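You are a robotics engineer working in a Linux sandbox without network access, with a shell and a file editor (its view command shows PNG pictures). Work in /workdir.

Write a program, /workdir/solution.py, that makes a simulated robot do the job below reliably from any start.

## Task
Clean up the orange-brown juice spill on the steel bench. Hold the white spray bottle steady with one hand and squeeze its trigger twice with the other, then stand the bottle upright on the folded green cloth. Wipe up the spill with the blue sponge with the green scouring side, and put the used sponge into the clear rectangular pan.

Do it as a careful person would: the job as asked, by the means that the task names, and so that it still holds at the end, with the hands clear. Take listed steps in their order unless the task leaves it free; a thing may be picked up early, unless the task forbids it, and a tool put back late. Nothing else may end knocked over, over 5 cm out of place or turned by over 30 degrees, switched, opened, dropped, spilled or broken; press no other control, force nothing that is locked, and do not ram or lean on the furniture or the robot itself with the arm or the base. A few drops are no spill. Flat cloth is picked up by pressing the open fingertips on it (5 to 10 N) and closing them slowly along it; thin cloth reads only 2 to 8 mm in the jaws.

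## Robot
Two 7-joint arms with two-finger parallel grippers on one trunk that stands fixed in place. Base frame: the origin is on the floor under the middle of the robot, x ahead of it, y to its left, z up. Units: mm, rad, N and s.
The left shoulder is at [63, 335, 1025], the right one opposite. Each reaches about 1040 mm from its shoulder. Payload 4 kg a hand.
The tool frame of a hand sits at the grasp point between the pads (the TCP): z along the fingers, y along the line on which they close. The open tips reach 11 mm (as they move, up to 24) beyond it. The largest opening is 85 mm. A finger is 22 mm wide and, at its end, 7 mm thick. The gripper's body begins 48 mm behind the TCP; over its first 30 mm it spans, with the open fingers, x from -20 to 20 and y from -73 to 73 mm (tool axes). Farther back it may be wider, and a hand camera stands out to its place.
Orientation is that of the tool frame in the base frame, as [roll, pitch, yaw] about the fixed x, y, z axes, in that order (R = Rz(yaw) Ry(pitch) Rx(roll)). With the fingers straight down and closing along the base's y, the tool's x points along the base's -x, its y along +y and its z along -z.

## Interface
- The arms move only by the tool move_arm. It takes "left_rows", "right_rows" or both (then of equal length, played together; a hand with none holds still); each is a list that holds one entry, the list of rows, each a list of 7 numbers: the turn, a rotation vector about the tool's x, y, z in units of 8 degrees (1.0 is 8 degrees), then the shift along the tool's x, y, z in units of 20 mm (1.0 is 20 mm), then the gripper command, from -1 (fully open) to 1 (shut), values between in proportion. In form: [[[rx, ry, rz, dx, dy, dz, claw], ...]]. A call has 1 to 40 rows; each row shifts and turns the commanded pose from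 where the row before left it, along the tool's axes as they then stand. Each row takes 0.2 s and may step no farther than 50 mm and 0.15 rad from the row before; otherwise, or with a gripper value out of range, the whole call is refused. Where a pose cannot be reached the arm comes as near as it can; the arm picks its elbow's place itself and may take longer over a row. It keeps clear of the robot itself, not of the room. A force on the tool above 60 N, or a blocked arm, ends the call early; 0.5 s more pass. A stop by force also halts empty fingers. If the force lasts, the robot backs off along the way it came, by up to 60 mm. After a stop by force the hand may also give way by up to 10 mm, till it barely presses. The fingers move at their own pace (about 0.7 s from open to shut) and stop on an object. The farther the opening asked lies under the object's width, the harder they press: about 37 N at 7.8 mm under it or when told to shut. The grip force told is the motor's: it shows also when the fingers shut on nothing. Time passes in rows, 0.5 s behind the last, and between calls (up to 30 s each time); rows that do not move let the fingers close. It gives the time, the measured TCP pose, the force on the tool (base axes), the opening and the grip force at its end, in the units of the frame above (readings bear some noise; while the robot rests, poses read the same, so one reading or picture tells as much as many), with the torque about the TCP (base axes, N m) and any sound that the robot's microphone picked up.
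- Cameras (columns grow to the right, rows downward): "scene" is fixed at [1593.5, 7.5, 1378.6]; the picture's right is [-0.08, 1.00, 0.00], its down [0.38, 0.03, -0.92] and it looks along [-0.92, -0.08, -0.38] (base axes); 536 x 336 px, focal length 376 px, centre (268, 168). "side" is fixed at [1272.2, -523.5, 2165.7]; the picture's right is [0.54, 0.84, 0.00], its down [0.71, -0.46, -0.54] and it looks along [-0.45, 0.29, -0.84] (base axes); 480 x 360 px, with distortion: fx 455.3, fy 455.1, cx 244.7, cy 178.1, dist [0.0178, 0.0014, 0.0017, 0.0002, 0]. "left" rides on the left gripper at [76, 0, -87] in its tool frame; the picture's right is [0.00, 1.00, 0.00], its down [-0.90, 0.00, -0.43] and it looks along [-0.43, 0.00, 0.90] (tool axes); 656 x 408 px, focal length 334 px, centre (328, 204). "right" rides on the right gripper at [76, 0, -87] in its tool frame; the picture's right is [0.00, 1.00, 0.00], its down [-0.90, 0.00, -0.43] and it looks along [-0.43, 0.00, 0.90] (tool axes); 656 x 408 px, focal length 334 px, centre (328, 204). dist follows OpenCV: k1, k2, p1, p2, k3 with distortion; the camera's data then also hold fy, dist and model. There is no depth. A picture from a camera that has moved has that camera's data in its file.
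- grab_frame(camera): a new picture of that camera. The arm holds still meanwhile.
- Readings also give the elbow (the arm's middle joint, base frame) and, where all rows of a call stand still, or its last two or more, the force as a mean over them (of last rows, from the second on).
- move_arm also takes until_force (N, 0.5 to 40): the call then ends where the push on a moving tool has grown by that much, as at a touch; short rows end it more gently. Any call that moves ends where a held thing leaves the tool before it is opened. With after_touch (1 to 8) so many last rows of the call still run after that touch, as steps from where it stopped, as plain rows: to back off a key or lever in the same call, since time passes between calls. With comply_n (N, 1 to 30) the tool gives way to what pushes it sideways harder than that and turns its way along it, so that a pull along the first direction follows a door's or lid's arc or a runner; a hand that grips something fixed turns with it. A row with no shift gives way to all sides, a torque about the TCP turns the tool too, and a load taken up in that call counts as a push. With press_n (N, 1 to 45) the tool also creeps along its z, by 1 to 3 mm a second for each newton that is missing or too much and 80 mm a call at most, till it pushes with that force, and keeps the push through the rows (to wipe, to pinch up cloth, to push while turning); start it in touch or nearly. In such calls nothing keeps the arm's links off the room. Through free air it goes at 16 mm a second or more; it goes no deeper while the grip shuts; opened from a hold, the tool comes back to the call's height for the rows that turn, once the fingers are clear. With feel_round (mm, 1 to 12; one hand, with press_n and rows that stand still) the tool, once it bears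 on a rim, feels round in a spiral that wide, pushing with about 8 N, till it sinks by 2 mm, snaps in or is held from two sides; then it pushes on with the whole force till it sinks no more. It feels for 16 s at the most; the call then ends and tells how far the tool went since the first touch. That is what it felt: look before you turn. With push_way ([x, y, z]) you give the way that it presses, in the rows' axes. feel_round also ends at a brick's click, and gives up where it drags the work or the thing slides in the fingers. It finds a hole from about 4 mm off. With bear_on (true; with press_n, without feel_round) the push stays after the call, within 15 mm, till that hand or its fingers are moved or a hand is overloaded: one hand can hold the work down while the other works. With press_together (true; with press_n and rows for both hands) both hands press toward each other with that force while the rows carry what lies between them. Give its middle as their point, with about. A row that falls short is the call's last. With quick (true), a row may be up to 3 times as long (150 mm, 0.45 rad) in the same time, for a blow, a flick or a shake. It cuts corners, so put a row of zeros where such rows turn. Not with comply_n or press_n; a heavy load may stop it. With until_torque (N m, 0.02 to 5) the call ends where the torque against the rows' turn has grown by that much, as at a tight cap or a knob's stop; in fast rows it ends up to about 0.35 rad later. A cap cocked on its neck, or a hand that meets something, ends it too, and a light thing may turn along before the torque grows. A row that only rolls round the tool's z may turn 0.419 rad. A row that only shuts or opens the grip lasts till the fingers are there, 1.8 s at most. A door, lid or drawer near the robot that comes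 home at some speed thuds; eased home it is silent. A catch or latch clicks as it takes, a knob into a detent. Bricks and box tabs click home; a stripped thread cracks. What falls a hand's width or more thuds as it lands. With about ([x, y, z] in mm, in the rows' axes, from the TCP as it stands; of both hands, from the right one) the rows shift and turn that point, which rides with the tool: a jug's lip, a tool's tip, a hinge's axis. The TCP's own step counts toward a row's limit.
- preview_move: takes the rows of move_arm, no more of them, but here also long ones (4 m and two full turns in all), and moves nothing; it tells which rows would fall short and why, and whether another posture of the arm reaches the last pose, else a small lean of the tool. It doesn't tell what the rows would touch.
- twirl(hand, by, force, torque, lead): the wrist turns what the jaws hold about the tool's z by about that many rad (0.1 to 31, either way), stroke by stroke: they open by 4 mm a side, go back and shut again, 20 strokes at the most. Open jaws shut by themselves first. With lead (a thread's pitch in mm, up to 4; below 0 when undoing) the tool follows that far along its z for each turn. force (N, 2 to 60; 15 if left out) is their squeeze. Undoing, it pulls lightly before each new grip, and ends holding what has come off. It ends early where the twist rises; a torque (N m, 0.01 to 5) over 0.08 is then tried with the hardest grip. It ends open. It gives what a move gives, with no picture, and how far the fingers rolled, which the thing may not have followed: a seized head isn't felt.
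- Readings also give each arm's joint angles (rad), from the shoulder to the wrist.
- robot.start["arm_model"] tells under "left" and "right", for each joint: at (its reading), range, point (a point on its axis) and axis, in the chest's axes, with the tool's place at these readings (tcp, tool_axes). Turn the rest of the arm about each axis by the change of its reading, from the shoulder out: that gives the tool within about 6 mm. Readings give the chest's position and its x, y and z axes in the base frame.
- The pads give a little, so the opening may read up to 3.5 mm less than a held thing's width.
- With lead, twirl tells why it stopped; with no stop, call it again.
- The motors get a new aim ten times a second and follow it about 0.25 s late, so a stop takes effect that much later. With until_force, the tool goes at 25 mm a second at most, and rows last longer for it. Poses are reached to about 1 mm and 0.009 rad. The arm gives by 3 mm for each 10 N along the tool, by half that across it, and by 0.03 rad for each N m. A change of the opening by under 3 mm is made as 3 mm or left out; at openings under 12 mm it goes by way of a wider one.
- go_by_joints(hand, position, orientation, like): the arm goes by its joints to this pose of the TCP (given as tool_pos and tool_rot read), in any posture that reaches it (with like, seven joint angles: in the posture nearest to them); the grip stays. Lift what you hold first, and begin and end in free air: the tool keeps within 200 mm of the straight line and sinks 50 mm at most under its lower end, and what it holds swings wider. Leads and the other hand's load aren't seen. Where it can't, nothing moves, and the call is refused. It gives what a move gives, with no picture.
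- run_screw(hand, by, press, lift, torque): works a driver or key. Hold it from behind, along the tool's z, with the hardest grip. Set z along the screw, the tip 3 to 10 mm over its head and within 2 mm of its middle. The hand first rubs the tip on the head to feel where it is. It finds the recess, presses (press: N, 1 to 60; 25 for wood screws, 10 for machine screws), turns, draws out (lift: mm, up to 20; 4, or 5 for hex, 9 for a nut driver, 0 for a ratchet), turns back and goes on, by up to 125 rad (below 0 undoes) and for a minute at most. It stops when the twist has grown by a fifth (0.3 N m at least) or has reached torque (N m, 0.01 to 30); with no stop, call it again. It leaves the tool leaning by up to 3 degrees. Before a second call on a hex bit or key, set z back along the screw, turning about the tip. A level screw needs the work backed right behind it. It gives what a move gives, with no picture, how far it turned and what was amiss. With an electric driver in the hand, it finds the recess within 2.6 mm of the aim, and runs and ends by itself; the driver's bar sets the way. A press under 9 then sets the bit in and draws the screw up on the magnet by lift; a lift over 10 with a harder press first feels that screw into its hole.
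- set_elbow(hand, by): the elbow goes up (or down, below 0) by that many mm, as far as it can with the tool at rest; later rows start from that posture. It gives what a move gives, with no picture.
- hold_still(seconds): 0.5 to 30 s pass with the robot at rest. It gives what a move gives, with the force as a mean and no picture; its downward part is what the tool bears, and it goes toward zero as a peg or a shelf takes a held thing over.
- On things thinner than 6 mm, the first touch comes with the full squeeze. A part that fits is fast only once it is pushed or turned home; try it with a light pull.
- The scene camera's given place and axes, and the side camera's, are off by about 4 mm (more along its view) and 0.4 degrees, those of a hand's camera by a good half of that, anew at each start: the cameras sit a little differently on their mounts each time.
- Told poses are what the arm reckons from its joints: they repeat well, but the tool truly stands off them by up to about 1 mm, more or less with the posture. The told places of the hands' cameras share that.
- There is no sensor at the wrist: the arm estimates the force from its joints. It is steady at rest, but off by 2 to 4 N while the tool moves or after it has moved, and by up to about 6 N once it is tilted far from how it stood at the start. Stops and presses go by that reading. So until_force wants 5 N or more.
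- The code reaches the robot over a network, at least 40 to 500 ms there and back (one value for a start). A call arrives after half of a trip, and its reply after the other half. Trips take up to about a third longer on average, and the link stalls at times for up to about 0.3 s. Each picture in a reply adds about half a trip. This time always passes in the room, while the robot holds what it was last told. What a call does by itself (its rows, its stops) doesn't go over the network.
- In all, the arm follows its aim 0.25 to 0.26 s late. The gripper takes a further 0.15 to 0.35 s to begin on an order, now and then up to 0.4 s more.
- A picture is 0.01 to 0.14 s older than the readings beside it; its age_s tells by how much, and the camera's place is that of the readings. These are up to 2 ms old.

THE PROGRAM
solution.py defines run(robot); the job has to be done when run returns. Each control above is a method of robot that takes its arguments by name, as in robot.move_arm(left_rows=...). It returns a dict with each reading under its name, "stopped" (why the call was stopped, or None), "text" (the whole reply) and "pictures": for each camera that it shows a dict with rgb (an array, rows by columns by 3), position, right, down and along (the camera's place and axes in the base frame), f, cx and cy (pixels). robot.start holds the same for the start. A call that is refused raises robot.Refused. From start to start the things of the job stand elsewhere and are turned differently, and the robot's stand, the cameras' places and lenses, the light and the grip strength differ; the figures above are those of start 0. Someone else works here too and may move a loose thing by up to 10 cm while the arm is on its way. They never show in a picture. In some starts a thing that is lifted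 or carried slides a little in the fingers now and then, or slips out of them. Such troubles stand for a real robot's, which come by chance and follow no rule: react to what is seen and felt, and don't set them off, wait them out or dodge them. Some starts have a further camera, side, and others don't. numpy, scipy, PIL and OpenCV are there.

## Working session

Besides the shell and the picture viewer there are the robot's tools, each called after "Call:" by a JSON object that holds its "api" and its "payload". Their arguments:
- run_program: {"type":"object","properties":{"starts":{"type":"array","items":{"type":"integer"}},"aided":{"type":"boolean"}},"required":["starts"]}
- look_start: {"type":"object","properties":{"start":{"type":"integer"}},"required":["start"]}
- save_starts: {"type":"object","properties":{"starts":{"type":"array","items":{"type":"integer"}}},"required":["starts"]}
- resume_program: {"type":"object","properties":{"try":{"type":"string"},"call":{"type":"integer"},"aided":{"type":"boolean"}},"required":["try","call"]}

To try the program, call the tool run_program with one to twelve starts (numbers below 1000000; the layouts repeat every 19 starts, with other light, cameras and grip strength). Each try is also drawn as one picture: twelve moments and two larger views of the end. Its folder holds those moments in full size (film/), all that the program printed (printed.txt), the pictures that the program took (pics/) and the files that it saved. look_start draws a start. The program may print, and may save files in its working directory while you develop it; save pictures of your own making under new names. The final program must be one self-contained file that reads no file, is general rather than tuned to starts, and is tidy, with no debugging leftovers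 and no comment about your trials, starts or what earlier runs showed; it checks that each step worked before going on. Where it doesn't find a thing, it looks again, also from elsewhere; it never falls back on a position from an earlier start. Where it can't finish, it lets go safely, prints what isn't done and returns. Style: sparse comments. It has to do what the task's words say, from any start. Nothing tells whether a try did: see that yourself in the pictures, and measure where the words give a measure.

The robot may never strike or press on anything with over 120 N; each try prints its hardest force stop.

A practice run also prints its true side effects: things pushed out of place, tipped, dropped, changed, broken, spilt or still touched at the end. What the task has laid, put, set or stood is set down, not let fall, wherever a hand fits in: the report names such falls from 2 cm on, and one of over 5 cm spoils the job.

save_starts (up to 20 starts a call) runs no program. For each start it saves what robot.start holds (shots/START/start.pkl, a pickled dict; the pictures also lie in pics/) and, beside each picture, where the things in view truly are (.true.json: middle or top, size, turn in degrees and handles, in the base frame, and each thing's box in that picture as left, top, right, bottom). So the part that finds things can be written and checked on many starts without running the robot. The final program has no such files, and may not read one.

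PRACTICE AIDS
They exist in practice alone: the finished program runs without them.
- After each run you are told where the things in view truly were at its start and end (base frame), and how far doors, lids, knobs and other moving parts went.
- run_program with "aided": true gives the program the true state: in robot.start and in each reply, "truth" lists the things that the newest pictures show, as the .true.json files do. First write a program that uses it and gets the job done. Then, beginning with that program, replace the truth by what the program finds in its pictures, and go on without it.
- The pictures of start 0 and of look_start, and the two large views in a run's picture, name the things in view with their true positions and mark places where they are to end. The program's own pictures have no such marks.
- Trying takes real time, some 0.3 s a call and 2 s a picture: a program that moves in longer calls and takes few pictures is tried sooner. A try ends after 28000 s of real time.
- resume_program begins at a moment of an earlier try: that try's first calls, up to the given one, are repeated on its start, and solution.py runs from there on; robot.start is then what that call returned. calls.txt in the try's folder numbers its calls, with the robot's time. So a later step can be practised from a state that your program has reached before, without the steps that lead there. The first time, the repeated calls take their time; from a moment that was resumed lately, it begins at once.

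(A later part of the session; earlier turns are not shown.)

```bash
cd /workdir && cat src/d_job.py
```

```text
# ---------------------------------------------------------------- the job

SHAPES = {"sponge": SPONGE, "cloth": CLOTH, "pan": PAN}
LEAST_SCORE = {"bottle": 0.15, "cloth": 0.42, "pan": 0.25, "sponge": 0.4}
CARRY = 50                      # a carried thing's height over the bench: it clears the sponge and the cloth
BEHIND, STEEP, IN_FRONT = tool(-14, 0, 85, 0, 15), tool(-16, 0, 85, 0, 23), yaw(180) @ tool(-13, 0, 85, 0, 12)
SPONGE_GRIP, SPONGE_FREE = 44, 65
STATIONS = [(650, 280, 1200, 0, 65), (470, 380, 1200, -45, 15), (500, 230, 1250, 0, 35), (600, 480, 1200, 10, 55),
            (700, 200, 1220, -15, 50)]
POSTS = [(470, 380, 1200), (540, 430, 1220), (600, 340, 1250), (420, 480, 1250)]
Errand = namedtuple("Errand", "grip target lift")


def heading_of(T):
    """The heading of a tool pose with its camera on top."""
    return bearing(T[:3, 0] + T[:3, 2])


def standing(x, y, heading, height=0):
    return shift(x, y, BENCH + height) @ yaw(heading)


def bottle_approach(arm, grasp):
    """Two poses to look from and the grasp, beginning as far off as the arm comfortably can."""
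    ways = [[raised(backed(grasp, first), up), backed(grasp, second), grasp]
            for first, up, second in ((140, 120, 100), (110, 70, 100), (78, 85, 78))]
    return min(enumerate(ways), key=lambda w: 0.5 * w[0] + max(map(arm.chain.strain, w[1][:2])))[1]


def sponge_approach(grasp):
    return [raised(backed(grasp, 70), 70), raised(grasp, 50), grasp]


def sponge_grip(lean, skew=0, cant=0):
    """The tool in the sponge's frame: leaning along it, turned off its length, and leaning sideways."""
    return yaw(skew) @ shift(0, 0, 34 - abs(cant) / 5) @ roll(cant) @ tool(0, 0, 0, 0, 90 - lean)


def swung(A, B):
    """The way from one tool pose to another that turns through the forward headings."""
    middle = shift(*(A[:3, 3] + B[:3, 3]) / 2) @ yaw((heading_of(B) - heading_of(A)) / 2) @ shift(*-A[:3, 3]) @ A
    return [A, middle, B]


def pinch_way(bottle, height=202):
    """The trigger hand's way to where its fingers lie round the neck and the trigger."""
    pinch = bottle @ tool(11.5, 0, height, 90, 0)
    return [backed(pinch, 170), backed(pinch, 90), pinch]


def cheapest(choices, count):
    return sorted((c for c in choices if np.isfinite(c[0])), key=lambda c: c[0])[:count]


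def best_plan(plans):
    return min(((arm, plan) for arm, plan in plans if plan), key=lambda p: p[1].cost, default=(None, None))


class Job:
    def __init__(self, robot):
        self.link = Link(robot)
        self.left, self.right = self.arms = Arm(self.link, "left"), Arm(self.link, "right")
        self.left.other, self.right.other = self.right, self.left
        self.seen, self.spill = {}, None
        self.views, self.bottle_views = [], []      # of the last survey; of the bottle where it now stands
        self.squeezes, self.wiped = 0, False

    # ------------------------------------------------------------ where things are

    def where(self, name):
        return next((arm.pose @ arm.hold for arm in self.arms if arm.held == name), self.seen.get(name))

    def boxes(self, *but):
        boxes = [box_of(self.where(name), shape) for name, shape in SHAPES.items() if name in self.seen and name not in but]
        if "bottle" not in self.seen:
            return boxes + [Box(np.eye(4), (540, -200, 0), (1100, 750, BENCH + 290))]
        return boxes + ([] if "bottle" in but else boxes_of_bottle(self.where("bottle")))

    def look(self):
        """Views from the hands; the bottle fills the picture of one that holds it."""
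        blinds = [placed(self.where("bottle"), BOTTLE_BALLS)] if "bottle" in self.seen else []
        blinds += [placed(self.where("sponge"), SPONGE_BALLS) for arm in self.arms if arm.held == "sponge"]
        views = []
        for arm in self.arms:
            if arm.held != "bottle":
                picture = self.link.call("grab_frame", camera=arm.side)["pictures"][arm.side]
                other = arm.other.balls()
                views.append(View(picture, np.vstack([arm.balls(), other]), np.vstack([other, *blinds])))
        return views

    def find(self, name, views, known, near=None):
        """The thing's pose, anywhere or around an earlier pose, or None."""
        place = None if near is None else near[:2, 3]
        if name == "bottle":
            score, pose = (0, None) if near is None else refit_bottle(views, near, ON_BENCH)
            if score < 0.3 or gap(pose, near)[0] > 10:
                score, pose = max((score, pose), find_bottle(views, self.rests(), place), key=lambda f: f[0])
            if near is not None and gap(pose, near)[0] < 10:
                score += 0.3
        elif name == "cloth":
            score, pose = find_cloth(views, place)
        elif name == "pan":
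            score, pose = find_pan(views, place)
        else:
            score, pose = find_sponge(views, known["cloth"], known["pan"], place) if {"cloth", "pan"} <= set(known) else (0, None)
        if score < LEAST_SCORE[name]:
            return None
        if near is not None and name != "bottle":
            pose = min((pose @ yaw(a) for a in range(0, 360, 90 if name == "cloth" else 180)), key=lambda T: gap(T, near)[1])
        return pose

    def rests(self):
        return [standing(0, 0, 0)] + ([standing(0, 0, 0, CLOTH[2])] if self.squeezes else [])

    def survey(self):
        """Finds everything afresh, looking from more places while something is missing."""
        self.views, found = [], {}
        for count, (x, y, z, heading, dip) in enumerate(STATIONS):
            for arm in self.arms:
                arm.go([(0, tool(x, arm.out * y, z, arm.out * heading, dip))], self.boxes())
                if arm.opening > 5:
                    arm.grip(0)
            self.views += self.look()
            if count == 0:
                continue
            for name in LEAST_SCORE:
                pose = found[name] if name in found else self.find(name, self.views, found)
                if pose is not None:
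                    found[name] = pose
            if self.spill is None:
                self.spill = find_spill(self.views)
            missing = [name for name in LEAST_SCORE if name not in found] + ["spill"] * (self.spill is None)
            if not missing:
                self.seen, self.bottle_views = found, list(self.views)
                return
        raise Trouble("could not find the " + " and the ".join(missing))

    def relocate(self, name):
        """Looks at a thing again; tells whether it still lies as it did."""
        before, views = self.seen[name], self.look()
        pose = self.find(name, views, self.seen, before)
        if pose is None:
            raise Trouble(f"the {name} is not where it was")
        distance, angle = gap(pose, before)
        still = distance < 16 and angle < 12
        if name == "bottle":
            self.bottle_views = self.bottle_views[-6:] + views if still else views
            pose = refit_bottle(self.bottle_views, pose, ON_BENCH)[1]
        self.seen[name] = pose
        return still

    def watch(self, arm, name, posts=()):
        """Takes a hand out of the way, or to one of the given posts, with its camera on a thing."""
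        choices = []
        for cost, post in enumerate([*posts, *((x, arm.out * y, z) for x, y, z in POSTS)]):
            d = self.where(name)[:3, 3] - post
            dip = math.degrees(math.atan2(-d[2], math.hypot(d[0], d[1]))) - 18
            choices.append((cost, tool(*post, bearing(d), dip)))
        arm.go(choices, self.boxes())

    def free_spots(self, name):
        """Places where the thing may be set down: where it is, and bare steel in line with the spill."""
        middle = self.spill.mean(0)
        grid = Grid((middle[0] - 60, middle[0] + 21), (middle[1] + 120, 520), BENCH, 40)
        disc = np.array([[(x, y, 0) for x in range(-60, 61, 12) for y in range(-60, 61, 12) if math.hypot(x, y) < 62]])
        spots = [self.where(name)[:2, 3]]
        for point in grid.points.reshape(-1, 3):
            bare = np.max([v.sample(np.float32(v.plain), point + disc) for v in self.views], 0).mean()
            if bare > 0.93 and clearance(point[None] + 10 * UP, 80, self.boxes(name)) > 0:
                spots.append(point[:2])
        return spots

    # ------------------------------------------------------------ handling

    def set_down(self, arm, target, force):
        """Lowers the load toward the tool's target pose until it bears on something; tells whether it does."""
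        for _ in range(3):
            stopped = arm.follow([raised(target, -10)], step=4, until_force=force)
            self.check_hold(arm)
            if not stopped or arm.pose[2, 3] < target[2, 3] + 12:
                break
        return bool(stopped)

    def check_hold(self, arm):
        """Raises Trouble if the load has left the hand; lets go of it if it hangs there amiss."""
        name, force = arm.held, arm.read("grasp_force")
        kept = abs(arm.opening - arm.width) < 2.5 and force > (10 if name == "bottle" else 1.5)
        if not kept or "left the tool" in (self.link.readings["stopped"] or ""):
            self.seen[name], arm.held = arm.pose @ arm.hold, None
            raise Trouble(f"the {name} is not in the hand")

    def carry(self, arm, *way):
        try:
            arm.move(*way, step=22, angle=4)
        finally:
            self.check_hold(arm)

    def let_go(self, arm, opening=85):
        """Opens the hand round a thing that stands, and draws back."""
        name, pose = arm.held, arm.pose @ arm.hold
        arm.grip(opening)
        arm.held = None
        height = CLOTH[2] if name == "bottle" and pose[2, 3] > BENCH + CLOTH[2] / 2 else 0
        self.seen[name] = standing(*pose[:2, 3], bearing(pose[:3, 0]), height)
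        if name == "bottle":
            arm.move(*bottle_approach(arm, arm.pose)[1::-1], step=18)
        else:
            arm.move(raised(arm.pose, 45), step=12)

    def take(self, arm, name, plan):
        """Goes in along the plan's first poses and grips; gives up, with False, if the thing has been moved."""
        planned = np.linalg.inv(self.seen[name])
        arm.grip(85)
        arm.begin(plan, self.boxes())
        for stage in (1, 2):
            if not self.relocate(name):
                arm.move(plan.way[0])
                return False
            arm.move(self.seen[name] @ planned @ plan.way[stage], step=15)
        arm.grip(0 if name == "bottle" else SPONGE_GRIP)
        if name == "bottle":
            self.bottle_views = []
        arm.held, arm.hold = name, np.linalg.inv(plan.note.grip)
        arm.width = float(np.clip(arm.opening, 54, 60)) if name == "bottle" else arm.opening
        self.check_hold(arm)
        self.carry(arm, raised(arm.pose, plan.note.lift))
        return True

    def shift_to(self, arm, target, lift):
        """Carries the load to a pose on the bench and leaves it there."""
        name = arm.held
        end = target @ np.linalg.inv(arm.hold)
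        self.carry(arm, *swung(arm.pose, raised(end, lift))[1:])
        self.set_down(arm, end, 8 if name == "bottle" else 5)
        self.let_go(arm)
        if name == "sponge":
            arm.move(sponge_approach(end)[0])
        self.relocate(name)

    def run_errand(self, arm, name, plan):
        """Takes the thing, and moves it if the plan has a place for it; tells whether it is now in the hand."""
        if not plan:
            raise Trouble(f"the {name} is out of reach")
        self.watch(arm.other, name)
        if self.take(arm, name, plan) and plan.note.target is not None:
            self.shift_to(arm, plan.note.target, plan.note.lift)
            self.watch(arm, name)
        return arm.held == name

    # ------------------------------------------------------------ the bottle

    def aims(self, grip):
        """Ways (cost, upright tool pose, tilted tool pose) to point the nozzle at the spill."""
        choices, boxes = [], self.boxes("bottle")
        for heading, tilt in itertools.product(range(-95, -40, 10), (45, 38)):
            bottle = shift(0, 0, CARRY + 54 * math.sin(math.radians(tilt))) @ yaw(heading) @ pitch(tilt)
            nozzle = apply(bottle, NOZZLE)
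            hit = nozzle - bottle[:3, 0] * nozzle[2] / bottle[2, 0]
            bottle = shift(*(self.spill.mean(0) - hit[:2]), BENCH) @ bottle
            way = [standing(*bottle[:2, 3], heading, CARRY + 6) @ grip, bottle @ grip]
            cost = abs(heading + 85) / 15 + (45 - tilt) / 10
            choices.append((cost + self.left.effort(way, boxes, heavy=True) + self.right.effort(pinch_way(bottle), boxes), way))
        return cheapest(choices, 12)

    def stands(self, grip):
        """Ways (cost, tool poses) to stand the bottle in the middle of the cloth and draw back."""
        choices = []
        for heading in range(-90, 46, 15):
            down = standing(*self.seen["cloth"][:2, 3], heading, CLOTH[2]) @ grip
            way = [raised(down, CARRY - CLOTH[2]), *bottle_approach(self.left, down)[::-1]]
            choices.append((abs(heading + 45) / 60 + self.left.effort(way, self.boxes("bottle"), heavy=True), way))
        return cheapest(choices, 12)

    def plan_spraying(self):
        boxes, way = self.boxes("bottle"), bottle_approach(self.left, self.seen["bottle"] @ BEHIND)
        aims, stands, effort = self.aims(BEHIND), self.stands(BEHIND), self.left.effort(way, boxes, heavy=True)
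        choices = [(effort + aim_cost - aims[0][0] + stand_cost - stands[0][0],
                    way + swung(raised(way[-1], CARRY), aim[0]) + aim[::-1] + stand, Errand(BEHIND, None, CARRY))
                   for (aim_cost, aim), (stand_cost, stand) in itertools.product(aims[:3], stands[:3])]
        return self.left.plan(choices, boxes, 85, heavy=True)

    def plan_turning(self):
        """An arm and its plan to turn and shift the bottle so that the left hand can take it from behind."""
        bottle, boxes = self.seen["bottle"], self.boxes("bottle")
        kinds = [(0, self.left, BEHIND), (3, self.left, STEEP), (4, self.right, BEHIND), (5, self.right, STEEP),
                 (6, self.right, IN_FRONT), (8, self.left, IN_FRONT)]
        targets = [standing(*spot, heading) for spot in self.free_spots("bottle") for heading in range(-180, 180, 15)]
        efforts = np.array([[arm.effort([backed(T @ grip, 100), T @ grip], boxes, heavy=True) for T in targets]
                            for _, arm, grip in kinds])
        afterwards = (2 * efforts + [[rank] for rank, _, _ in kinds]).min(0)
        afterwards += [gap(T, bottle)[0] / 300 + gap(T, bottle)[1] / 200 for T in targets]
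        plans = []
        for lift in (CARRY, 0):
            penalty = [0 if lift else 4 if np.isfinite(cost) and self.slides_freely(bottle, T) else np.inf
                       for cost, T in zip(afterwards, targets)]
            for (_, arm, grip), effort in zip(kinds, efforts):
                way, choices = bottle_approach(arm, bottle @ grip), []
                costs = arm.effort(way, boxes, heavy=lift > 0) + effort + afterwards + penalty
< truncated lines 301-327 >
...it_bottle(self.look(), self.where("bottle"), IN_HAND)
        if quality < LEAST_SCORE["bottle"]:
            raise Trouble("the bottle does not sit in the hand as it should")
        self.left.hold = np.linalg.inv(self.left.pose) @ pose

    def squeeze(self):
        """One stroke of the trigger; tells whether it went all the way."""
        arm = self.right
        arm.play([[0, 0, 0, 0, 0, 0, 1 - 2 * width / 85] for width in [*np.linspace(66, 34, 9), 34, 34, 34]])
        full = "click" in self.link.readings["text"] or (40 < arm.opening < 48 and arm.read("grasp_force") > 10)
        self.check_hold(self.left)
        arm.grip(76)
        return full

    def spray(self):
        left, right = self.arms
        aims = [(cost, swung(left.pose, way[0])[1:] + way[1:], None) for cost, way in self.aims(np.linalg.inv(left.hold))]
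        aim = left.plan(aims, self.boxes("bottle"), here=True, heavy=True)
        if not aim:
            raise Trouble("the bottle cannot be aimed at the spill")
        self.carry(left, *aim.way)
        plan = right.plan([(0, pinch_way(self.where("bottle")), None)], self.boxes("bottle"), 85)
        if not plan:
            raise Trouble("the trigger is out of reach")
        right.grip(85)
        right.begin(plan, self.boxes())
        self.refit_held_bottle()
        for height in (202, 198, 205):
            right.move(pinch_way(self.where("bottle"))[1], step=20)
            self.refit_held_bottle()
            right.move(*pinch_way(self.where("bottle"), height)[1:], step=15)
            while self.squeezes < 2 and self.squeeze():
                self.squeezes += 1
            right.grip(85)
            right.move(backed(right.pose, 90), step=15)
            if self.squeezes == 2:
                break
        right.move(backed(right.pose, 80))
        self.refit_held_bottle()
        if self.squeezes < 2:
            raise Trouble("the trigger did not give")

    def upright(self, arm):
        """The tool's pose in which the held bottle stands upright at the carrying height."""
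        bottle = self.where("bottle")
        return standing(*bottle[:2, 3], bearing(bottle[:3, 0]), CARRY + 6) @ np.linalg.inv(arm.hold)

    def stand_bottle(self):
        arm = self.left
        self.carry(arm, self.upright(arm))
        for _ in range(4):
            stands = [(cost, swung(arm.pose, way[0])[1:] + way[1:], None) for cost, way in self.stands(np.linalg.inv(arm.hold))]
            plan = arm.plan(stands, self.boxes("bottle"), here=True, heavy=True)
            if not plan:
                raise Trouble("the cloth is out of reach")
            self.carry(arm, *plan.way[:2])
            x, y = self.seen["cloth"][:2, 3]
            self.watch(self.right, "cloth", [(x - 150, y - 330, 1220), (x - 200, y - 400, 1220), (500, min(y - 450, 0), 1200)])
            if self.relocate("cloth"):
                if not self.set_down(arm, plan.way[2], 8):
                    raise Trouble("the cloth was not felt under the bottle")
                self.let_go(arm)
                self.relocate("bottle")
                self.relocate("cloth")
                self.watch(self.right, "sponge")
                self.watch(arm, "sponge")
                return
        raise Trouble("the cloth does not keep still")

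    def bottle_stands(self):
        foot = np.linalg.inv(self.seen["cloth"]) @ self.seen["bottle"]
        return np.abs(foot[:2, 3]).max() < 35 and foot[2, 2] > 0.98

    def use_bottle(self):
        self.take_bottle()
        if self.squeezes < 2:
            self.spray()
        self.stand_bottle()

    # ------------------------------------------------------------ the sponge

    def wipes(self, wet, grip):
        """Ways (cost, tool poses) to take the sponge round the wet points and inward over them."""
        choices, boxes = [], self.boxes("sponge")
        balls = np.vstack([SPONGE_BALLS, placed(grip, hand_balls(SPONGE_GRIP))])
        turns = np.radians(np.arange(180, 1261, 30))
        spiral = np.column_stack([np.cos(turns), np.sin(turns)]) * np.minimum(1, np.linspace(2, 0, len(turns)))[:, None]
        for heading in range(-60, 76, 15):
            local = apply(yaw(-heading), np.column_stack([wet, np.zeros(len(wet))]))[:, :2]
            middle, half = (local.max(0) + local.min(0)) / 2, np.maximum(np.ptp(local, axis=0) / 2 - (16, 4), 18)
            way, cramped = [], 0
            for offset in spiral * half:
                for share in np.linspace(1, 0, 6):
                    sponge = standing(0, 0, heading) @ shift(*(middle + share * offset), 0)
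                    if clearance(apply(sponge, balls[:, :3]), balls[:, 3], boxes) > 5:
                        break
                way.append(sponge @ grip)
                cramped += (1 - share) / 2
            choices.append((abs(heading - 15) / 60 + cramped + self.right.effort(way[:12], boxes, SPONGE_GRIP), way))
        return cheapest(choices, 10)

    def entries(self, grip):
        """Ways (cost, tool poses) to set the sponge on the pan's floor with room to open the fingers."""
        choices, pan = [], self.seen["pan"]
        to_pan, hold, outline = np.linalg.inv(pan), np.linalg.inv(grip), hand_outline(SPONGE_FREE)
        corners = np.array([(x, y, 0) for x in (-SPONGE[0], SPONGE[0]) for y in (-SPONGE[1], SPONGE[1])])
        for heading, tilt, cant, ahead in itertools.product(range(-90, 91, 10), range(-20, 11, 5), (0, -8, 8), (0, 6, 12)):
            sponge = standing(*pan[:2, 3], heading) @ shift(ahead, 0, 0) @ roll(cant) @ pitch(-tilt)
            sponge = raised(sponge, BENCH + 4 - apply(sponge, corners)[:, 2].min())
            down = sponge @ grip
            room = min(room_in_pan(apply(to_pan @ down, outline)), room_in_pan(apply(to_pan @ sponge, corners)) + 10)
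            if room > 2:
                way = [raised(down, PAN[2] + 90), down]
                cost = 6 * ramp(room, 14, 2) + abs(tilt) / 15 + abs(cant) / 10 + abs(heading) / 120
                choices.append((cost + self.right.chain.strain(way[0]), way))
        return cheapest(choices, 20)

    def plan_wiping(self):
        choices, boxes = [], self.boxes("sponge")
        for lean in (20, 27, 34):
            hold = sponge_grip(lean)
            wipes, entries = self.wipes(self.spill, hold), self.entries(hold)
            for (wipe_cost, wipe), (entry_cost, entry) in zip(wipes[:1], entries):
                for end, skew in itertools.product((0, 180), (0, -8, 8, -15, 15)):
                    grip = sponge_grip(lean, end + skew)
                    way = sponge_approach(self.seen["sponge"] @ grip)
                    cost = wipe_cost + entry_cost + abs(skew) / 10 + self.right.effort(way, boxes)
                    rest = swung(raised(way[-1], CARRY), raised(wipe[0], CARRY)) + wipe[:12:3] + [raised(wipe[0], 130), entry[0]]
                    choices.append((cost, way + rest, Errand(hold, None, CARRY)))
        return self.right.plan(choices, boxes, 65)

    def plan_fetching(self):
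        """An arm and its plan to bring the sponge to where the right hand takes it easily."""
        sponge, boxes = self.seen["sponge"], self.boxes("sponge")
        targets = [standing(*spot, heading) for spot in self.free_spots("sponge") for heading in range(-30, 61, 15)]
        targets = cheapest(((self.right.effort(sponge_approach(T @ sponge_grip(20)), boxes) + gap(T, sponge)[0] / 300, T)
                            for T in targets), 40)
        plans = []
        for arm in self.arms:
            grips, choices = [], []
            for lean, end, skew, cant in itertools.product((25, 35, 45), (0, 180), (0, -10, 10, -18, 18), (0, -8, 8, -15, 15)):
                grip = sponge_grip(lean, end + skew, cant)
                cost = lean / 30 + abs(skew) / 10 + abs(cant) / 6 + arm.effort(sponge_approach(sponge @ grip), boxes)
                grips.append((cost, grip, sponge_grip(lean)))
            for (cost, grip, hold), (target_cost, target) in itertools.product(cheapest(grips, 5), targets):
                way, back = sponge_approach(sponge @ grip), sponge_approach(target @ hold)[::-1]
                rest = swung(raised(way[-1], CARRY), raised(back[0], CARRY)) + back
                choices.append((cost + target_cost + arm.effort(back, boxes), way + rest, Errand(hold, target, CARRY)))
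            plans.append((arm, arm.plan(choices, boxes, 85)))
        return best_plan(plans)

    def take_sponge(self):
        for _ in range(6):
            arm, plan = self.right, self.plan_wiping()
            if not plan:
                arm, plan = self.plan_fetching()
            if self.run_errand(arm, "sponge", plan):
                return
        raise Trouble("the sponge could not be taken")

    def wipe(self):
        arm, wet = self.right, self.spill
        for _ in range(5):
            wipes = [(cost, swung(arm.pose, raised(way[0], CARRY))[1:] + way, None)
                     for cost, way in self.wipes(wet, np.linalg.inv(arm.hold))]
            plan = arm.plan(wipes, self.boxes("sponge"), here=True)
            if not plan:
                raise Trouble("the spill is out of reach")
            self.carry(arm, *plan.way[:2])
            self.set_down(arm, raised(plan.way[2], 6), 5)
            sunk = arm.pose[2, 3] - plan.way[2][2, 3]
            stopped = arm.follow([raised(T, sunk) for T in plan.way[3:]], step=20, press_n=7,
                                 push_way=(-arm.pose[2, :3]).tolist())
            self.check_hold(arm)
            self.carry(arm, raised(arm.pose, CARRY))
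            if stopped:
                raise Trouble(f"the wiping was stopped: {stopped}")
            wet = self.traces()
            if not len(wet):
                self.wiped = True
                return
        raise Trouble("some juice is left on the bench")

    def traces(self):
        """What is left of the spill, seen from over its near side."""
        arm = self.right
        sponge = standing(*self.spill.mean(0), bearing(self.where("sponge")[:3, 0]), 130) @ shift(-110, 0, 0)
        self.carry(arm, raised(arm.pose, 80), sponge @ np.linalg.inv(arm.hold))
        return find_traces(self.look(), self.spill)[0]

    def stow_sponge(self):
        arm = self.right
        for _ in range(4):
            rise = max(0, BENCH + 165 - arm.pose[2, 3])
            entries = [(cost, swung(raised(arm.pose, rise), way[0]) + way[1:], None)
                       for cost, way in self.entries(np.linalg.inv(arm.hold))]
            plan = arm.plan(entries, self.boxes("sponge", "pan"), here=True)
            if not plan:
                raise Trouble("the pan is out of reach")
            self.carry(arm, *plan.way[:3])
            before = self.seen["pan"]
            if self.relocate("pan"):
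                down = shift(*(self.seen["pan"] - before)[:3, 3]) @ plan.way[3]
                self.carry(arm, raised(down, PAN[2] + 20))
                self.set_down(arm, down, 5)
                self.let_go(arm, SPONGE_FREE)
                arm.grip(35)
                arm.move(raised(down, PAN[2] + 20), step=15)
                self.watch(arm, "pan")
                self.relocate("pan")
                self.relocate("sponge")
                return
        raise Trouble("the pan does not keep still")

    def sponge_stowed(self):
        return np.abs((np.linalg.inv(self.seen["pan"]) @ self.seen["sponge"])[:2, 3]).max() < 45

    def use_sponge(self):
        self.take_sponge()
        if not self.wiped:
            self.wipe()
        self.stow_sponge()

    # ------------------------------------------------------------ the whole

    def undone(self):
        """The steps that remain: what they are, and what does them."""
        if not self.seen:
            return [("finding the things, and all after it", self.survey)]
        steps = [(self.squeezes >= 2, "squeezing the trigger twice", self.use_bottle),
                 (self.bottle_stands(), "standing the bottle on the cloth", self.use_bottle),
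                 (self.wiped, "wiping up the spill", self.use_sponge),
                 (self.sponge_stowed(), "putting the sponge into the pan", self.use_sponge)]
        return [(words, step) for done, words, step in steps if not done]

    def put_aside(self, arm):
        """Leaves the load on the bench, in a free place if it is off the bench."""
        name, grip = arm.held, np.linalg.inv(arm.hold)
        thing = self.where(name)
        if thing[2, 3] < BENCH + 8 and thing[2, 2] > 0.98:
            self.let_go(arm)
            return
        level = standing(*thing[:2, 3], bearing(thing[:3, 0]), max(CARRY, thing[2, 3] - BENCH))
        if name == "sponge" and clearance(thing[None, :3, 3], 70, [box_of(self.seen["pan"], PAN)]) < 0:
            level[2, 3] = BENCH + PAN[2] + 30
        choices = []
        for spot, turned in itertools.product(self.free_spots(name)[1:], range(-90, 91, 15)):
            target = standing(*spot, bearing(thing[:3, 0]) + turned)
            way = swung(level @ grip, raised(target @ grip, level[2, 3] - BENCH)) + [target @ grip, backed(target @ grip, 80)]
            choices.append((gap(thing, target)[0] / 200 + abs(turned) / 60 + arm.effort(way[2:], self.boxes(name)), way, target))
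        plan = arm.plan(choices, self.boxes(name, "pan"), here=True, heavy=name == "bottle")
        if not plan:
            raise Trouble(f"there is no place to set the {name} down")
        self.carry(arm, plan.way[0])
        self.shift_to(arm, plan.note, level[2, 3] - BENCH)

    def withdraw(self, arm):
        """Takes an empty hand back from whatever it is near."""
        if "pan" in self.seen and clearance(arm.pose[None, :3, 3], 0, [box_of(self.seen["pan"], PAN)]) < 0:
            arm.grip(SPONGE_FREE)
            arm.follow([raised(arm.pose, PAN[2] + 20)], step=15)
        elif arm.pose[2, 3] < BENCH + 300:
            arm.grip(85)
            arm.follow([backed(arm.pose, 90), raised(backed(arm.pose, 110), 70)], step=18)

    def free_hands(self):
        for arm in sorted(self.arms, key=lambda a: a.held is not None):
            if arm.held:
                self.watch(arm.other, arm.held)
                self.put_aside(arm)
            else:
                self.withdraw(arm)

    def work(self):
        muddled = False
        for _ in range(12):
            try:
                if muddled:
                    self.free_hands()
                    self.survey()
                muddled = False
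                if not self.undone():
                    print("The job is done.")
                    return
                self.undone()[0][1]()
            except Trouble as trouble:
                print(f"Trouble: {trouble}.")
                muddled = True
        try:
            self.free_hands()
        except Trouble as trouble:
            print(f"Trouble: {trouble}.")
        print("Not done: " + "; ".join(words for words, _ in self.undone()) + ".")


def run(robot):
    Job(robot).work()
```

```bash
cd /workdir && sed -n 296,332p src/d_job.py; cat dev/spy.py; cat dev/ed.py; cat dev/lg.sh; cat dev/show.py; cat dev/ev.py; cat dev/evs.py
```

```text
            penalty = [0 if lift else 4 if np.isfinite(cost) and self.slides_freely(bottle, T) else np.inf
                       for cost, T in zip(afterwards, targets)]
            for (_, arm, grip), effort in zip(kinds, efforts):
                way, choices = bottle_approach(arm, bottle @ grip), []
                costs = arm.effort(way, boxes, heavy=lift > 0) + effort + afterwards + penalty
                for cost, target in cheapest(zip(costs, targets), 12):
                    back = bottle_approach(arm, target @ grip)[::-1]
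                    carry = swung(raised(way[-1], lift), raised(back[0], lift))
                    choices.append((cost, way + carry + back, Errand(grip, target, lift)))
                plans.append((arm, arm.plan(choices, boxes, 85, heavy=lift > 0)))
        return best_plan(plans)

    def slides_freely(self, start, end):
        """Whether the bottle can be drawn over the bench from one pose to another."""
        line = np.linspace(start[:3, 3], end[:3, 3], 12) + 10 * UP
        wet = np.linalg.norm(line[:, None, :2] - self.spill[::10], axis=-1).min()
        return wet > 70 and clearance(line[2:], 66, self.boxes("bottle")) > 0

    def take_bottle(self):
        for _ in range(6):
            arm, plan = self.left, self.plan_spraying()
            if not plan or plan.cost > 8:
                turner, turning = self.plan_turning()
                if turning and (not plan or turning.cost + 5 < plan.cost):
                    arm, plan = turner, turning
            if self.run_errand(arm, "bottle", plan):
                return
        raise Trouble("the bottle could not be taken from behind")

    def refit_held_bottle(self):
        self.check_hold(self.left)
        quality, pose = refit_bottle(self.look(), self.where("bottle"), IN_HAND)
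        if quality < LEAST_SCORE["bottle"]:
            raise Trouble("the bottle does not sit in the hand as it should")
        self.left.hold = np.linalg.inv(self.left.pose) @ pose

    def squeeze(self):


import builtins, pickle, time, traceback
np.set_printoptions(precision=1, suppress=True, linewidth=200)
LOG = open('log.txt', 'w')
def log(*a): builtins.print(*a, file=LOG, flush=True)
def print(*a): log('PRINT', *a); builtins.print(*a)
NAMES = {'spray bottle': 'bottle', 'sponge': 'sponge', 'folded cleaning cloth': 'cloth', 'returns pan': 'pan'}
TRUE, RAW, NV, CALLS = {}, {}, [0], [0]
def true_pose(k, t):
    if k == 'sponge':
        C = np.array(t['corners'])[:, :2]; e = max([C[1]-C[0], C[2]-C[1]], key=np.linalg.norm)
        return shift(*t['centre'][:2], t['centre'][2]-16) @ yaw(bearing(e))
    if k == 'bottle':
        return shift(*t['centre']) @ yaw(t['yaw']+180) @ pitch(t['tilt']) @ shift(-1.5, 0, -135)
    return shift(*t['centre'][:2], t['foot_top_z'][0]) @ yaw(t['yaw'])
JOB = []
_ji = Job.__init__
def ji(self, robot): _ji(self, robot); JOB.append(self)
Job.__init__ = ji
_call = Link.call
def call(self, name, **k):
    CALLS[0] += 1
    try: r = _call(self, name, **k)
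    except Trouble as e: log('  !! refused', e); raise
    o = ''
    for t in r.get('truth') or []:
        n = NAMES.get(t['name'])
        if n:
            if n in RAW and np.linalg.norm(np.array(t['centre'])-RAW[n]['centre']) > 1.5: o += f" | {n} {np.round(t['centre']).astype(int)}" + (f" y{t['yaw']:.0f} t{t.get('tilt')}" if 'yaw' in t else '')
            RAW[n] = t; TRUE[n] = true_pose(n, t)
    heard = [l for l in r['text'].split('\n') if l.startswith('heard')]
    h = k.get('hand') or k.get('camera') or ('left' if 'left_rows' in k else 'right'); R = self.readings
    n = len((k.get(h+'_rows') or [[]])[0])
    if name == 'go_by_joints':
        dq = np.abs(np.array(R[h+'_joint angles']) - k['like']).max()
        if dq > 0.05: o += f' dq{dq:.2f}'
    if name == 'move_arm' and JOB and getattr(JOB[0], h).held == 'bottle': o += f" lev{getattr(JOB[0], h).chain.leverage_at(np.array([R[h+'_joint angles']]))[0]:.0f}"
    if name != 'grab_frame' or o or heard:
        log(f"  {CALLS[0]} t{R['t']} {name[:2]}{n or ''} {h[0]} {np.round(R[h+'_tool_pos']).astype(int)} F{np.round(R[h+'_contact_force']).astype(int)} w{R[h+'_gripper_width']} g{R[h+'_grasp_force']}{o}", *heard, (r['stopped'] or '').replace('stopped in ', '').replace('the force on the tool changed by as much as was asked', 'TOUCH').split(';')[0][:100])
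    return r
Link.call = call
_init = View.__init__
def init(self, picture, hands, blinds):
    _init(self, picture, hands, blinds); self.id = NV[0]; NV[0] += 1
    pickle.dump(dict(picture={**picture, 'rgb': cv2.imencode('.png', np.asarray(picture['rgb']))[1]}, hands=hands, blinds=blinds, true=dict(TRUE), raw=dict(RAW)), open(f'v{self.id:03d}.pkl', 'wb'))
View.__init__ = init
def errs(n, T):
    if T is None: return 'NONE'
    if n not in TRUE: return f'at {T[:3,3]} {bearing(T[:3,0]):.0f}'
    per = dict(bottle=360, cloth=90).get(n, 180); U = TRUE[n]
    return f"at {T[:3,3]} {bearing(T[:3,0]):.0f} err {np.linalg.norm((T-U)[:2,3]):.1f} {(bearing(T[:3,0])-bearing(U[:3,0])+per/2)%per-per/2:.1f}"
FINDS = []
def spied(fname, nameof):
    f = globals()[fname]
    def g(views, *a, **k):
        t = time.process_time(); r = f(views, *a, **k); n = nameof(a)
        if fname == 'refit_bottle' and DEPTH[0]: return r
        log(f"    SEE {fname} {n} v{[v.id for v in views]} q{r[0]:.2f} {errs(n, r[1])} ({time.process_time()-t:.1f}s)")
        FINDS.append((fname, n, [v.id for v in views], [x for x in a if isinstance(x, (np.ndarray, type(None)))], r)); pickle.dump(FINDS, open('finds.pkl', 'wb'))
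        return r
    globals()[fname] = g
DEPTH = [0]
_fb = find_bottle
def find_bottle(*a, **k):
    DEPTH[0] += 1
    try: return _fb(*a, **k)
    finally: DEPTH[0] -= 1
spied('find_bottle', lambda a: 'bottle'); spied('refit_bottle', lambda a: 'bottle'); spied('find_pan', lambda a: 'pan')
spied('find_sponge', lambda a: 'sponge'); spied('find_cloth', lambda a: 'cloth')
_fs, _ft = find_spill, find_traces
def find_spill(views):
    s = _fs(views); log('    SEE spill', None if s is None else (s.mean(0), np.ptp(s, axis=0))); pickle.dump(s, open('spill.pkl', 'wb')); return s
def find_traces(views, spill):
    s = _ft(views, spill); log('    SEE traces', [v.id for v in views], len(s[0]), s[0].mean(0) if len(s[0]) else '', f'seen {s[1]:.2f}'); return s
def traced(n):
    f = getattr(Job, n)
    def g(self, *a, **k):
        log('>', n, *[x.side if isinstance(x, Arm) else x for x in a if isinstance(x, (str, Arm))]); r = f(self, *a, **k)
        p = r[1] if isinstance(r, tuple) and len(r) == 2 else r
        if n.startswith('plan'): log('   plan cost', p and round(p.cost, 1))
        return r
    setattr(Job, n, g)
for n in 'survey take shift_to plan_spraying plan_turning plan_wiping plan_fetching spray squeeze stand_bottle wipe stow_sponge free_hands let_go set_down stand_up_bottle'.split():
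    if hasattr(Job, n): traced(n)
_run = run
def run(robot):
    try: _run(robot)
    except Exception: log(traceback.format_exc()); raise

def sub(path, old, new, count=1):
    s=open(path).read()
    assert s.count(old)>=1, (path, old[:60])
    open(path,'w').write(s.replace(old,new) if count==0 else s.replace(old,new,count))
def between(path, a, b, new):
    s=open(path).read(); i=s.index(a); j=s.index(b,i)
    open(path,'w').write(s[:i]+new+s[j:])
a='src/a_geom.py'; b='src/b_vision.py'; c='src/c_arm.py'; d='src/d_job.py'
#!/bin/sh
# usage: lg.sh run from to
sed -n "$2,$3p" /workdir/runs/$1/log.txt | grep -v "^  [0-9]* t[0-9.]* go [lr] [^|]*$" | sed 's/ ([0-9.]*s)//; s/    SEE /  S /; s/\. /  /g; s/  */ /g' | cut -c1-150
import sys
exec(open('dev/vv.py').read())
ims=[]
for a in sys.argv[2:]:
    r,i=a.split(':'); v=load(r if '_' in r else sys.argv[1]+'_start'+r,int(i)); ims.append(overlay(v,None,'bench'))
sheet(ims,3 if len(ims)>4 else 2,w=520 if len(ims)>4 else 656)
import sys,functools
exec(open('dev/vv.py').read())
ld=functools.lru_cache(40)(load)
def err(n,T,U):
    per=dict(bottle=360,cloth=90).get(n,180)
    return np.linalg.norm((T-U)[:2,3]),(bearing(T[:3,0])-bearing(U[:3,0])+per/2)%per-per/2
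def one(a):
    run,name=a; out=[]; done=set()
    for f,n,ids,args,r in pickle.load(open(f'runs/{run}/finds.pkl','rb')):
        if n!=name or tuple(ids) in done: continue
        done.add(tuple(ids)); V=[ld(run,i) for i in ids]; tr=V[-1].true
        if n not in tr: continue
        near=next((x for x in args if x is not None and x.shape==(2,)),None)
        if n=='pan': q,T=find_pan(V,near)
        if n=='cloth': q,T=find_cloth(V,near)
        if n=='sponge': q,T=find_sponge(V,tr['cloth'],tr['pan'],near)
        e=err(n,T,tr[n]); o=err(n,r[1],tr[n]); out.append((run,ids,near is None,q,*e,r[0],*o,share_seen(V,tr[n],SHAPES[n]),(T-tr[n])[:2,3]))
    return out
if __name__=='__main__':
    from multiprocessing import Pool
    runs=[os.path.basename(os.path.dirname(p)) for g in sys.argv[2:] for p in sorted(glob.glob(f'runs/{g}*/finds.pkl'))]
    with Pool(2) as p: R=sum(p.map(one,[(r,sys.argv[1]) for r in runs],1),[])
    last=None
    for r in R:
        key=(r[0],r[2],round(r[4]/2),round(r[3],1))
        if key!=last: print(r[0],r[1][0],len(r[1]),'S' if r[2] else 'n','q%.2f e%.1f a%.1f | old q%.2f e%.1f a%.1f | seen %.2f'%r[3:10],r[10])
        last=key
import sys
exec(open('dev/vv.py').read()); DEBUG=1
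SP=pickle.load(open('dev/spills.pkl','rb')) if os.path.exists('dev/spills.pkl') else {}
for g in sys.argv[1:]:
  for p in sorted(glob.glob(f'runs/{g}*/finds.pkl')):
    r=p.split('/')[1]; print(r); s=find_spill([load(r,i) for i in range(4)])
    if s is not None: SP[int(r.split('start')[1])%19]=s.mean(0)
pickle.dump(SP,open('dev/spills.pkl','wb'))
```

```bash
cd /workdir && sed -i '/if DEBUG/d' src/b_vision.py && cat dev/vv.py && ls runs | head -50 && grep -n "sponge" runs/013_start6/log.txt | cut -c1-170 | head -30 && python dev/show.py 013 6:28 6:29 6:30 6:31 6:32 6:33
```

```text
import pickle,glob,sys,time,os
os.environ['OMP_NUM_THREADS']='1';os.environ['OPENBLAS_NUM_THREADS']='1'
exec(''.join(open(f'src/{n}.py').read() for n in('a_geom','b_vision','c_arm','d_job')))
np.set_printoptions(precision=1,suppress=True,linewidth=200)
def load(run,i):
    d=pickle.load(open(f'runs/{run}/v{i:03d}.pkl','rb')); p=d['picture']; p['rgb']=cv2.imdecode(p['rgb'],1)
    v=View(p,d['hands'],d['blinds']); v.true=d['true']; v.raw=p['rgb']; v.tr=d['raw']; return v
def overlay(v,T=None,mask='clear'):
    im=v.raw[:,:,::-1].copy(); m=getattr(v,mask)==0; im[m]//=2; im[m,2]+=60
    if T is not None:
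        rays=BOTTLE_MIDDLES-apply(np.linalg.inv(T),v.origin); f=(rays*BOTTLE_NORMALS).sum(1)<0
        for q,c in zip(v.project(apply(T,BOTTLE_FACES[f])),BOTTLE_COLOURS[f]):
            cv2.polylines(im,[(np.clip(q,-2000,2000)*16).astype(np.int32)],True,{1:(255,128,0),2:(0,0,255),3:(255,0,255),4:(0,200,255)}[c],1,cv2.LINE_AA,4)
    return im
def sheet(ims,cols=2,out='dev/m1.png',w=656):
    ims=[cv2.resize(i,(w,w*408//656),interpolation=cv2.INTER_AREA) for i in ims]
    while len(ims)%cols: ims.append(np.zeros_like(ims[0]))
    cv2.imwrite(out,np.vstack([np.hstack(ims[i:i+cols]) for i in range(0,len(ims),cols)]))
002_start1
003_start1
004_start1
005_start0
005_start11
005_start13
005_start18
005_start3
005_start7
005_start8
005_start9
006_start1
006_start13
007_start1
008_start13
009_start13
010_start1
011_start1
012_start0
012_start1
012_start13
013_start0
013_start1
013_start2
013_start3
013_start4
013_start5
013_start6
013_start7
013_start8
013_start9
11:    SEE find_sponge sponge v[0, 1, 2, 3] q0.67 at [719. -79. 800.] 72 err 2.2 -0.4 (0.4s)
136:> take right sponge
139:    SEE find_sponge sponge v[28, 29] q0.17 at [ 738. -301.  800.] 132 err 220.7 59.6 (0.2s)
140:PRINT Trouble: the sponge is not where it was.
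156:    SEE find_sponge sponge v[30, 31, 32, 33] q0.48 at [765. 455. 800.] 68 err 537.9 -4.9 (0.5s)
161:PRINT Trouble: the sponge is out of reach.
171:    SEE find_sponge sponge v[34, 35, 36, 37] q0.47 at [736. 426. 800.] 140 err 507.3 67.1 (0.5s)
176:PRINT Trouble: the sponge is out of reach.
186:    SEE find_sponge sponge v[38, 39, 40, 41] q0.48 at [769. 458. 800.] 69 err 541.2 -3.4 (0.4s)
191:PRINT Trouble: the sponge is out of reach.
201:    SEE find_sponge sponge v[42, 43, 44, 45] q0.48 at [768. 458. 800.] 69 err 541.1 -3.4 (0.5s)
206:PRINT Trouble: the sponge is out of reach.
216:    SEE find_sponge sponge v[46, 47, 48, 49] q0.48 at [774. 629. 800.] 130 err 712.1 58.1 (0.4s)
221:PRINT Trouble: the sponge is out of reach.
231:    SEE find_sponge sponge v[50, 51, 52, 53] q0.47 at [754. 430. 800.] 57 err 512.1 -15.4 (0.4s)
236:PRINT Trouble: the sponge is out of reach.
246:    SEE find_sponge sponge v[54, 55, 56, 57] q0.47 at [757. 629. 800.] 74 err 711.0 1.1 (0.3s)
251:PRINT Trouble: the sponge is out of reach.
261:    SEE find_sponge sponge v[58, 59, 60, 61] q0.47 at [754. 430. 800.] 60 err 512.1 -12.4 (0.3s)
266:PRINT Trouble: the sponge is out of reach.
276:    SEE find_sponge sponge v[62, 63, 64, 65] q0.47 at [754. 429. 800.] 61 err 511.1 -10.9 (0.3s)
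281:PRINT Trouble: the sponge is out of reach.
283:PRINT Not done: wiping up the spill; putting the sponge into the pan.
```

View /workdir/dev/m1.png

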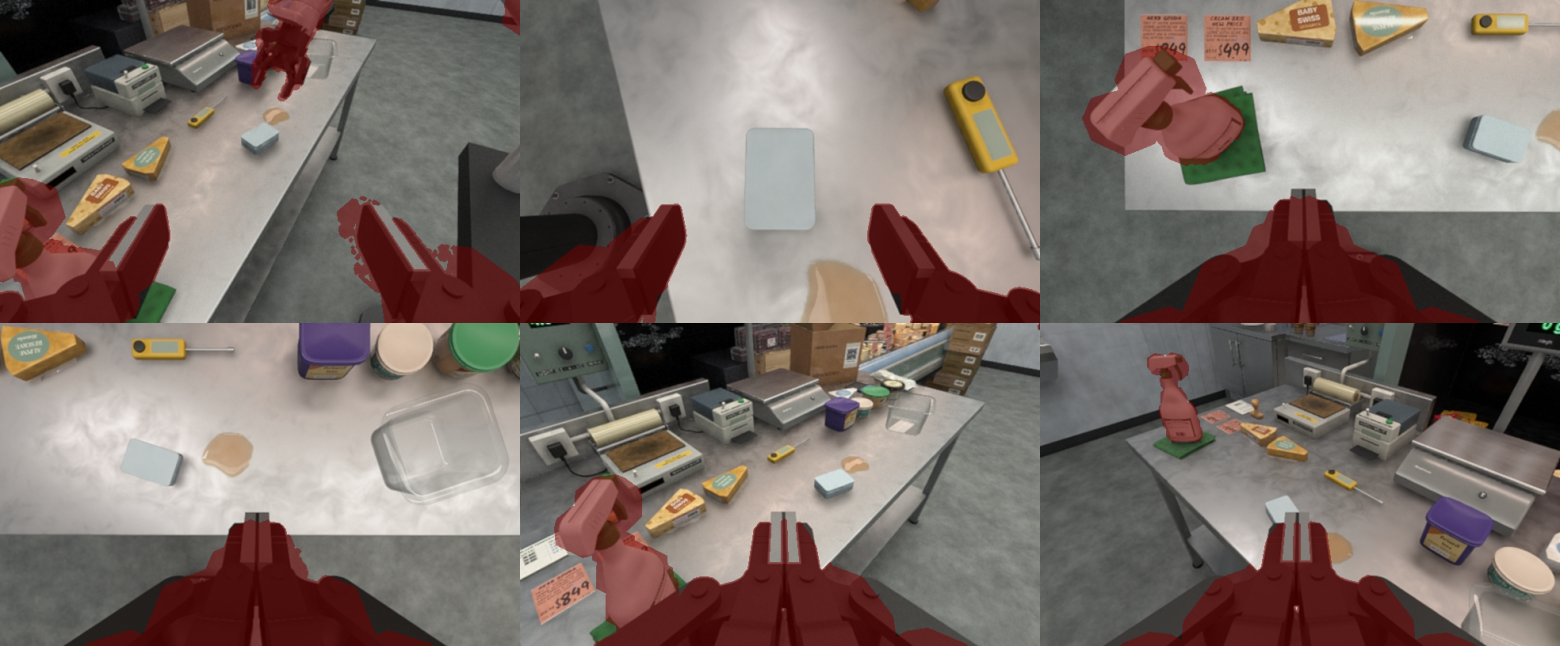

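```bash
cd /workdir && python dev/show.py 013 6:0 6:1 6:2 6:3; sh dev/lg.sh 013_start6 1 140 | grep -v "^ [0-9]* t" | head -60; grep -n "| sponge" runs/013_start6/log.txt
```

```text
> survey
 S find_bottle bottle v[0, 1, 2, 3] q0.25 at [655.5 218 800 ] 148 err 2.2 -2.0
 S find_cloth cloth v[0, 1, 2, 3] q0.73 at [724 436 800.] 12 err 1.4 1.0
 S find_pan pan v[0, 1, 2, 3] q0.48 at [ 743 -566 800.] 108 err 2.0 0.0
 S find_sponge sponge v[0, 1, 2, 3] q0.67 at [719 -79 800.] 72 err 2.2 -0.4
 S spill (array([ 739.7, -220.5]), array([80., 88.]))
> plan_spraying
 plan cost None
> plan_turning
 plan cost 10.8
> take left bottle
 S refit_bottle bottle v[4, 5] q0.57 at [657 216.5 800 ] 149 err 2.8 -1.0
 S refit_bottle bottle v[0, 1, 2, 3, 4, 5] q0.42 at [656 218 800.] 150 err 1.8 -0.5
 S refit_bottle bottle v[6, 7] q0.24 at [656 220 800.] 156 err 1.5 5.5
 S find_bottle bottle v[6, 7] q0.24 at [655.5 219.5 800 ] 154 err 1.8 3.5
 S refit_bottle bottle v[0, 1, 2, 3, 4, 5, 6, 7] q0.38 at [656 219 800.] 150 err 1.3 0.5
> shift_to left
> set_down left
> let_go left
 S refit_bottle bottle v[8, 9] q0.50 at [679 99.9 800 ] 90 err 2.4 0.7
 S refit_bottle bottle v[8, 9] q0.49 at [679 99.4 800 ] 89 err 2.2 0.2
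> plan_spraying
 plan cost None
> plan_turning
 plan cost 1.4
> take right bottle
 S refit_bottle bottle v[10, 11] q0.25 at [679 94.9 800 ] 89 err 4.1 -0.3
 S find_bottle bottle v[10, 11] q0.25 at [679 94.4 800 ] 88 err 4.5 -0.5
 S refit_bottle bottle v[8, 9, 10, 11] q0.39 at [679 96.9 800 ] 89 err 2.5 0.5
 S refit_bottle bottle v[12, 13] q0.30 at [679.5 95.4 800 ] 88 err 3.4 -1.0
 S refit_bottle bottle v[8, 9, 10, 11, 12, 13] q0.37 at [679 96.9 800 ] 89 err 2.5 0.5
> shift_to right
> set_down right
> let_go right
 S refit_bottle bottle v[14, 15] q0.23 at [718.5 100 800 ] 45 err 3.9 0.0
 S find_bottle bottle v[14, 15] q0.22 at [719 100.5 800 ] 44 err 3.2 -0.5
 S refit_bottle bottle v[14, 15] q0.20 at [718.5 101 800 ] 43 err 3.5 -2.0
> plan_spraying
 plan cost 3.7
> take left bottle
 !! refused go_by_joints was refused: it found no way there; nothing moved
 S refit_bottle bottle v[16, 17] q0.10 at [721.5 101.5 800 ] 47 err 0.6 1.5
 S find_bottle bottle v[16, 17] q0.10 at [721.5 101 800 ] 46 err 1.0 1.0
 S refit_bottle bottle v[14, 15, 16, 17] q0.16 at [720 100 800.] 46 err 2.7 0.5
 S refit_bottle bottle v[18, 19] q0.08 at [717 98 800.] 47 err 6.3 1.5
 S find_bottle bottle v[18, 19] q0.15 at [721 104 800.] 46 err 2.2 1.0
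 S refit_bottle bottle v[14, 15, 16, 17, 18, 19] q0.15 at [719.5 100 800 ] 46 err 3.1 1.0
> spray
 !! refused go_by_joints was refused: it found no way there; nothing moved
 S refit_bottle bottle v[20] q0.65 at [700.3 235.8 884.3] -84 err 2.6 0.5
 S refit_bottle bottle v[21] q0.65 at [700.3 235.7 885.1] -84 err 2.6 0.5
> squeeze
> squeeze
 S refit_bottle bottle v[22] q0.67 at [700.2 235.5 885.3] -85 err 5.4 0.3
> stand_bottle
 S find_cloth cloth v[23] q0.80 at [721 439 800.] 10 err 4.5 -0.5
> set_down left
> let_go left
 S refit_bottle bottle v[24, 25] q0.45 at [725.9 430.7 820 ] -45 err 3.1 1.4
 S refit_bottle bottle v[24, 25] q0.44 at [725.4 431.2 820 ] -45 err 3.6 1.4
```

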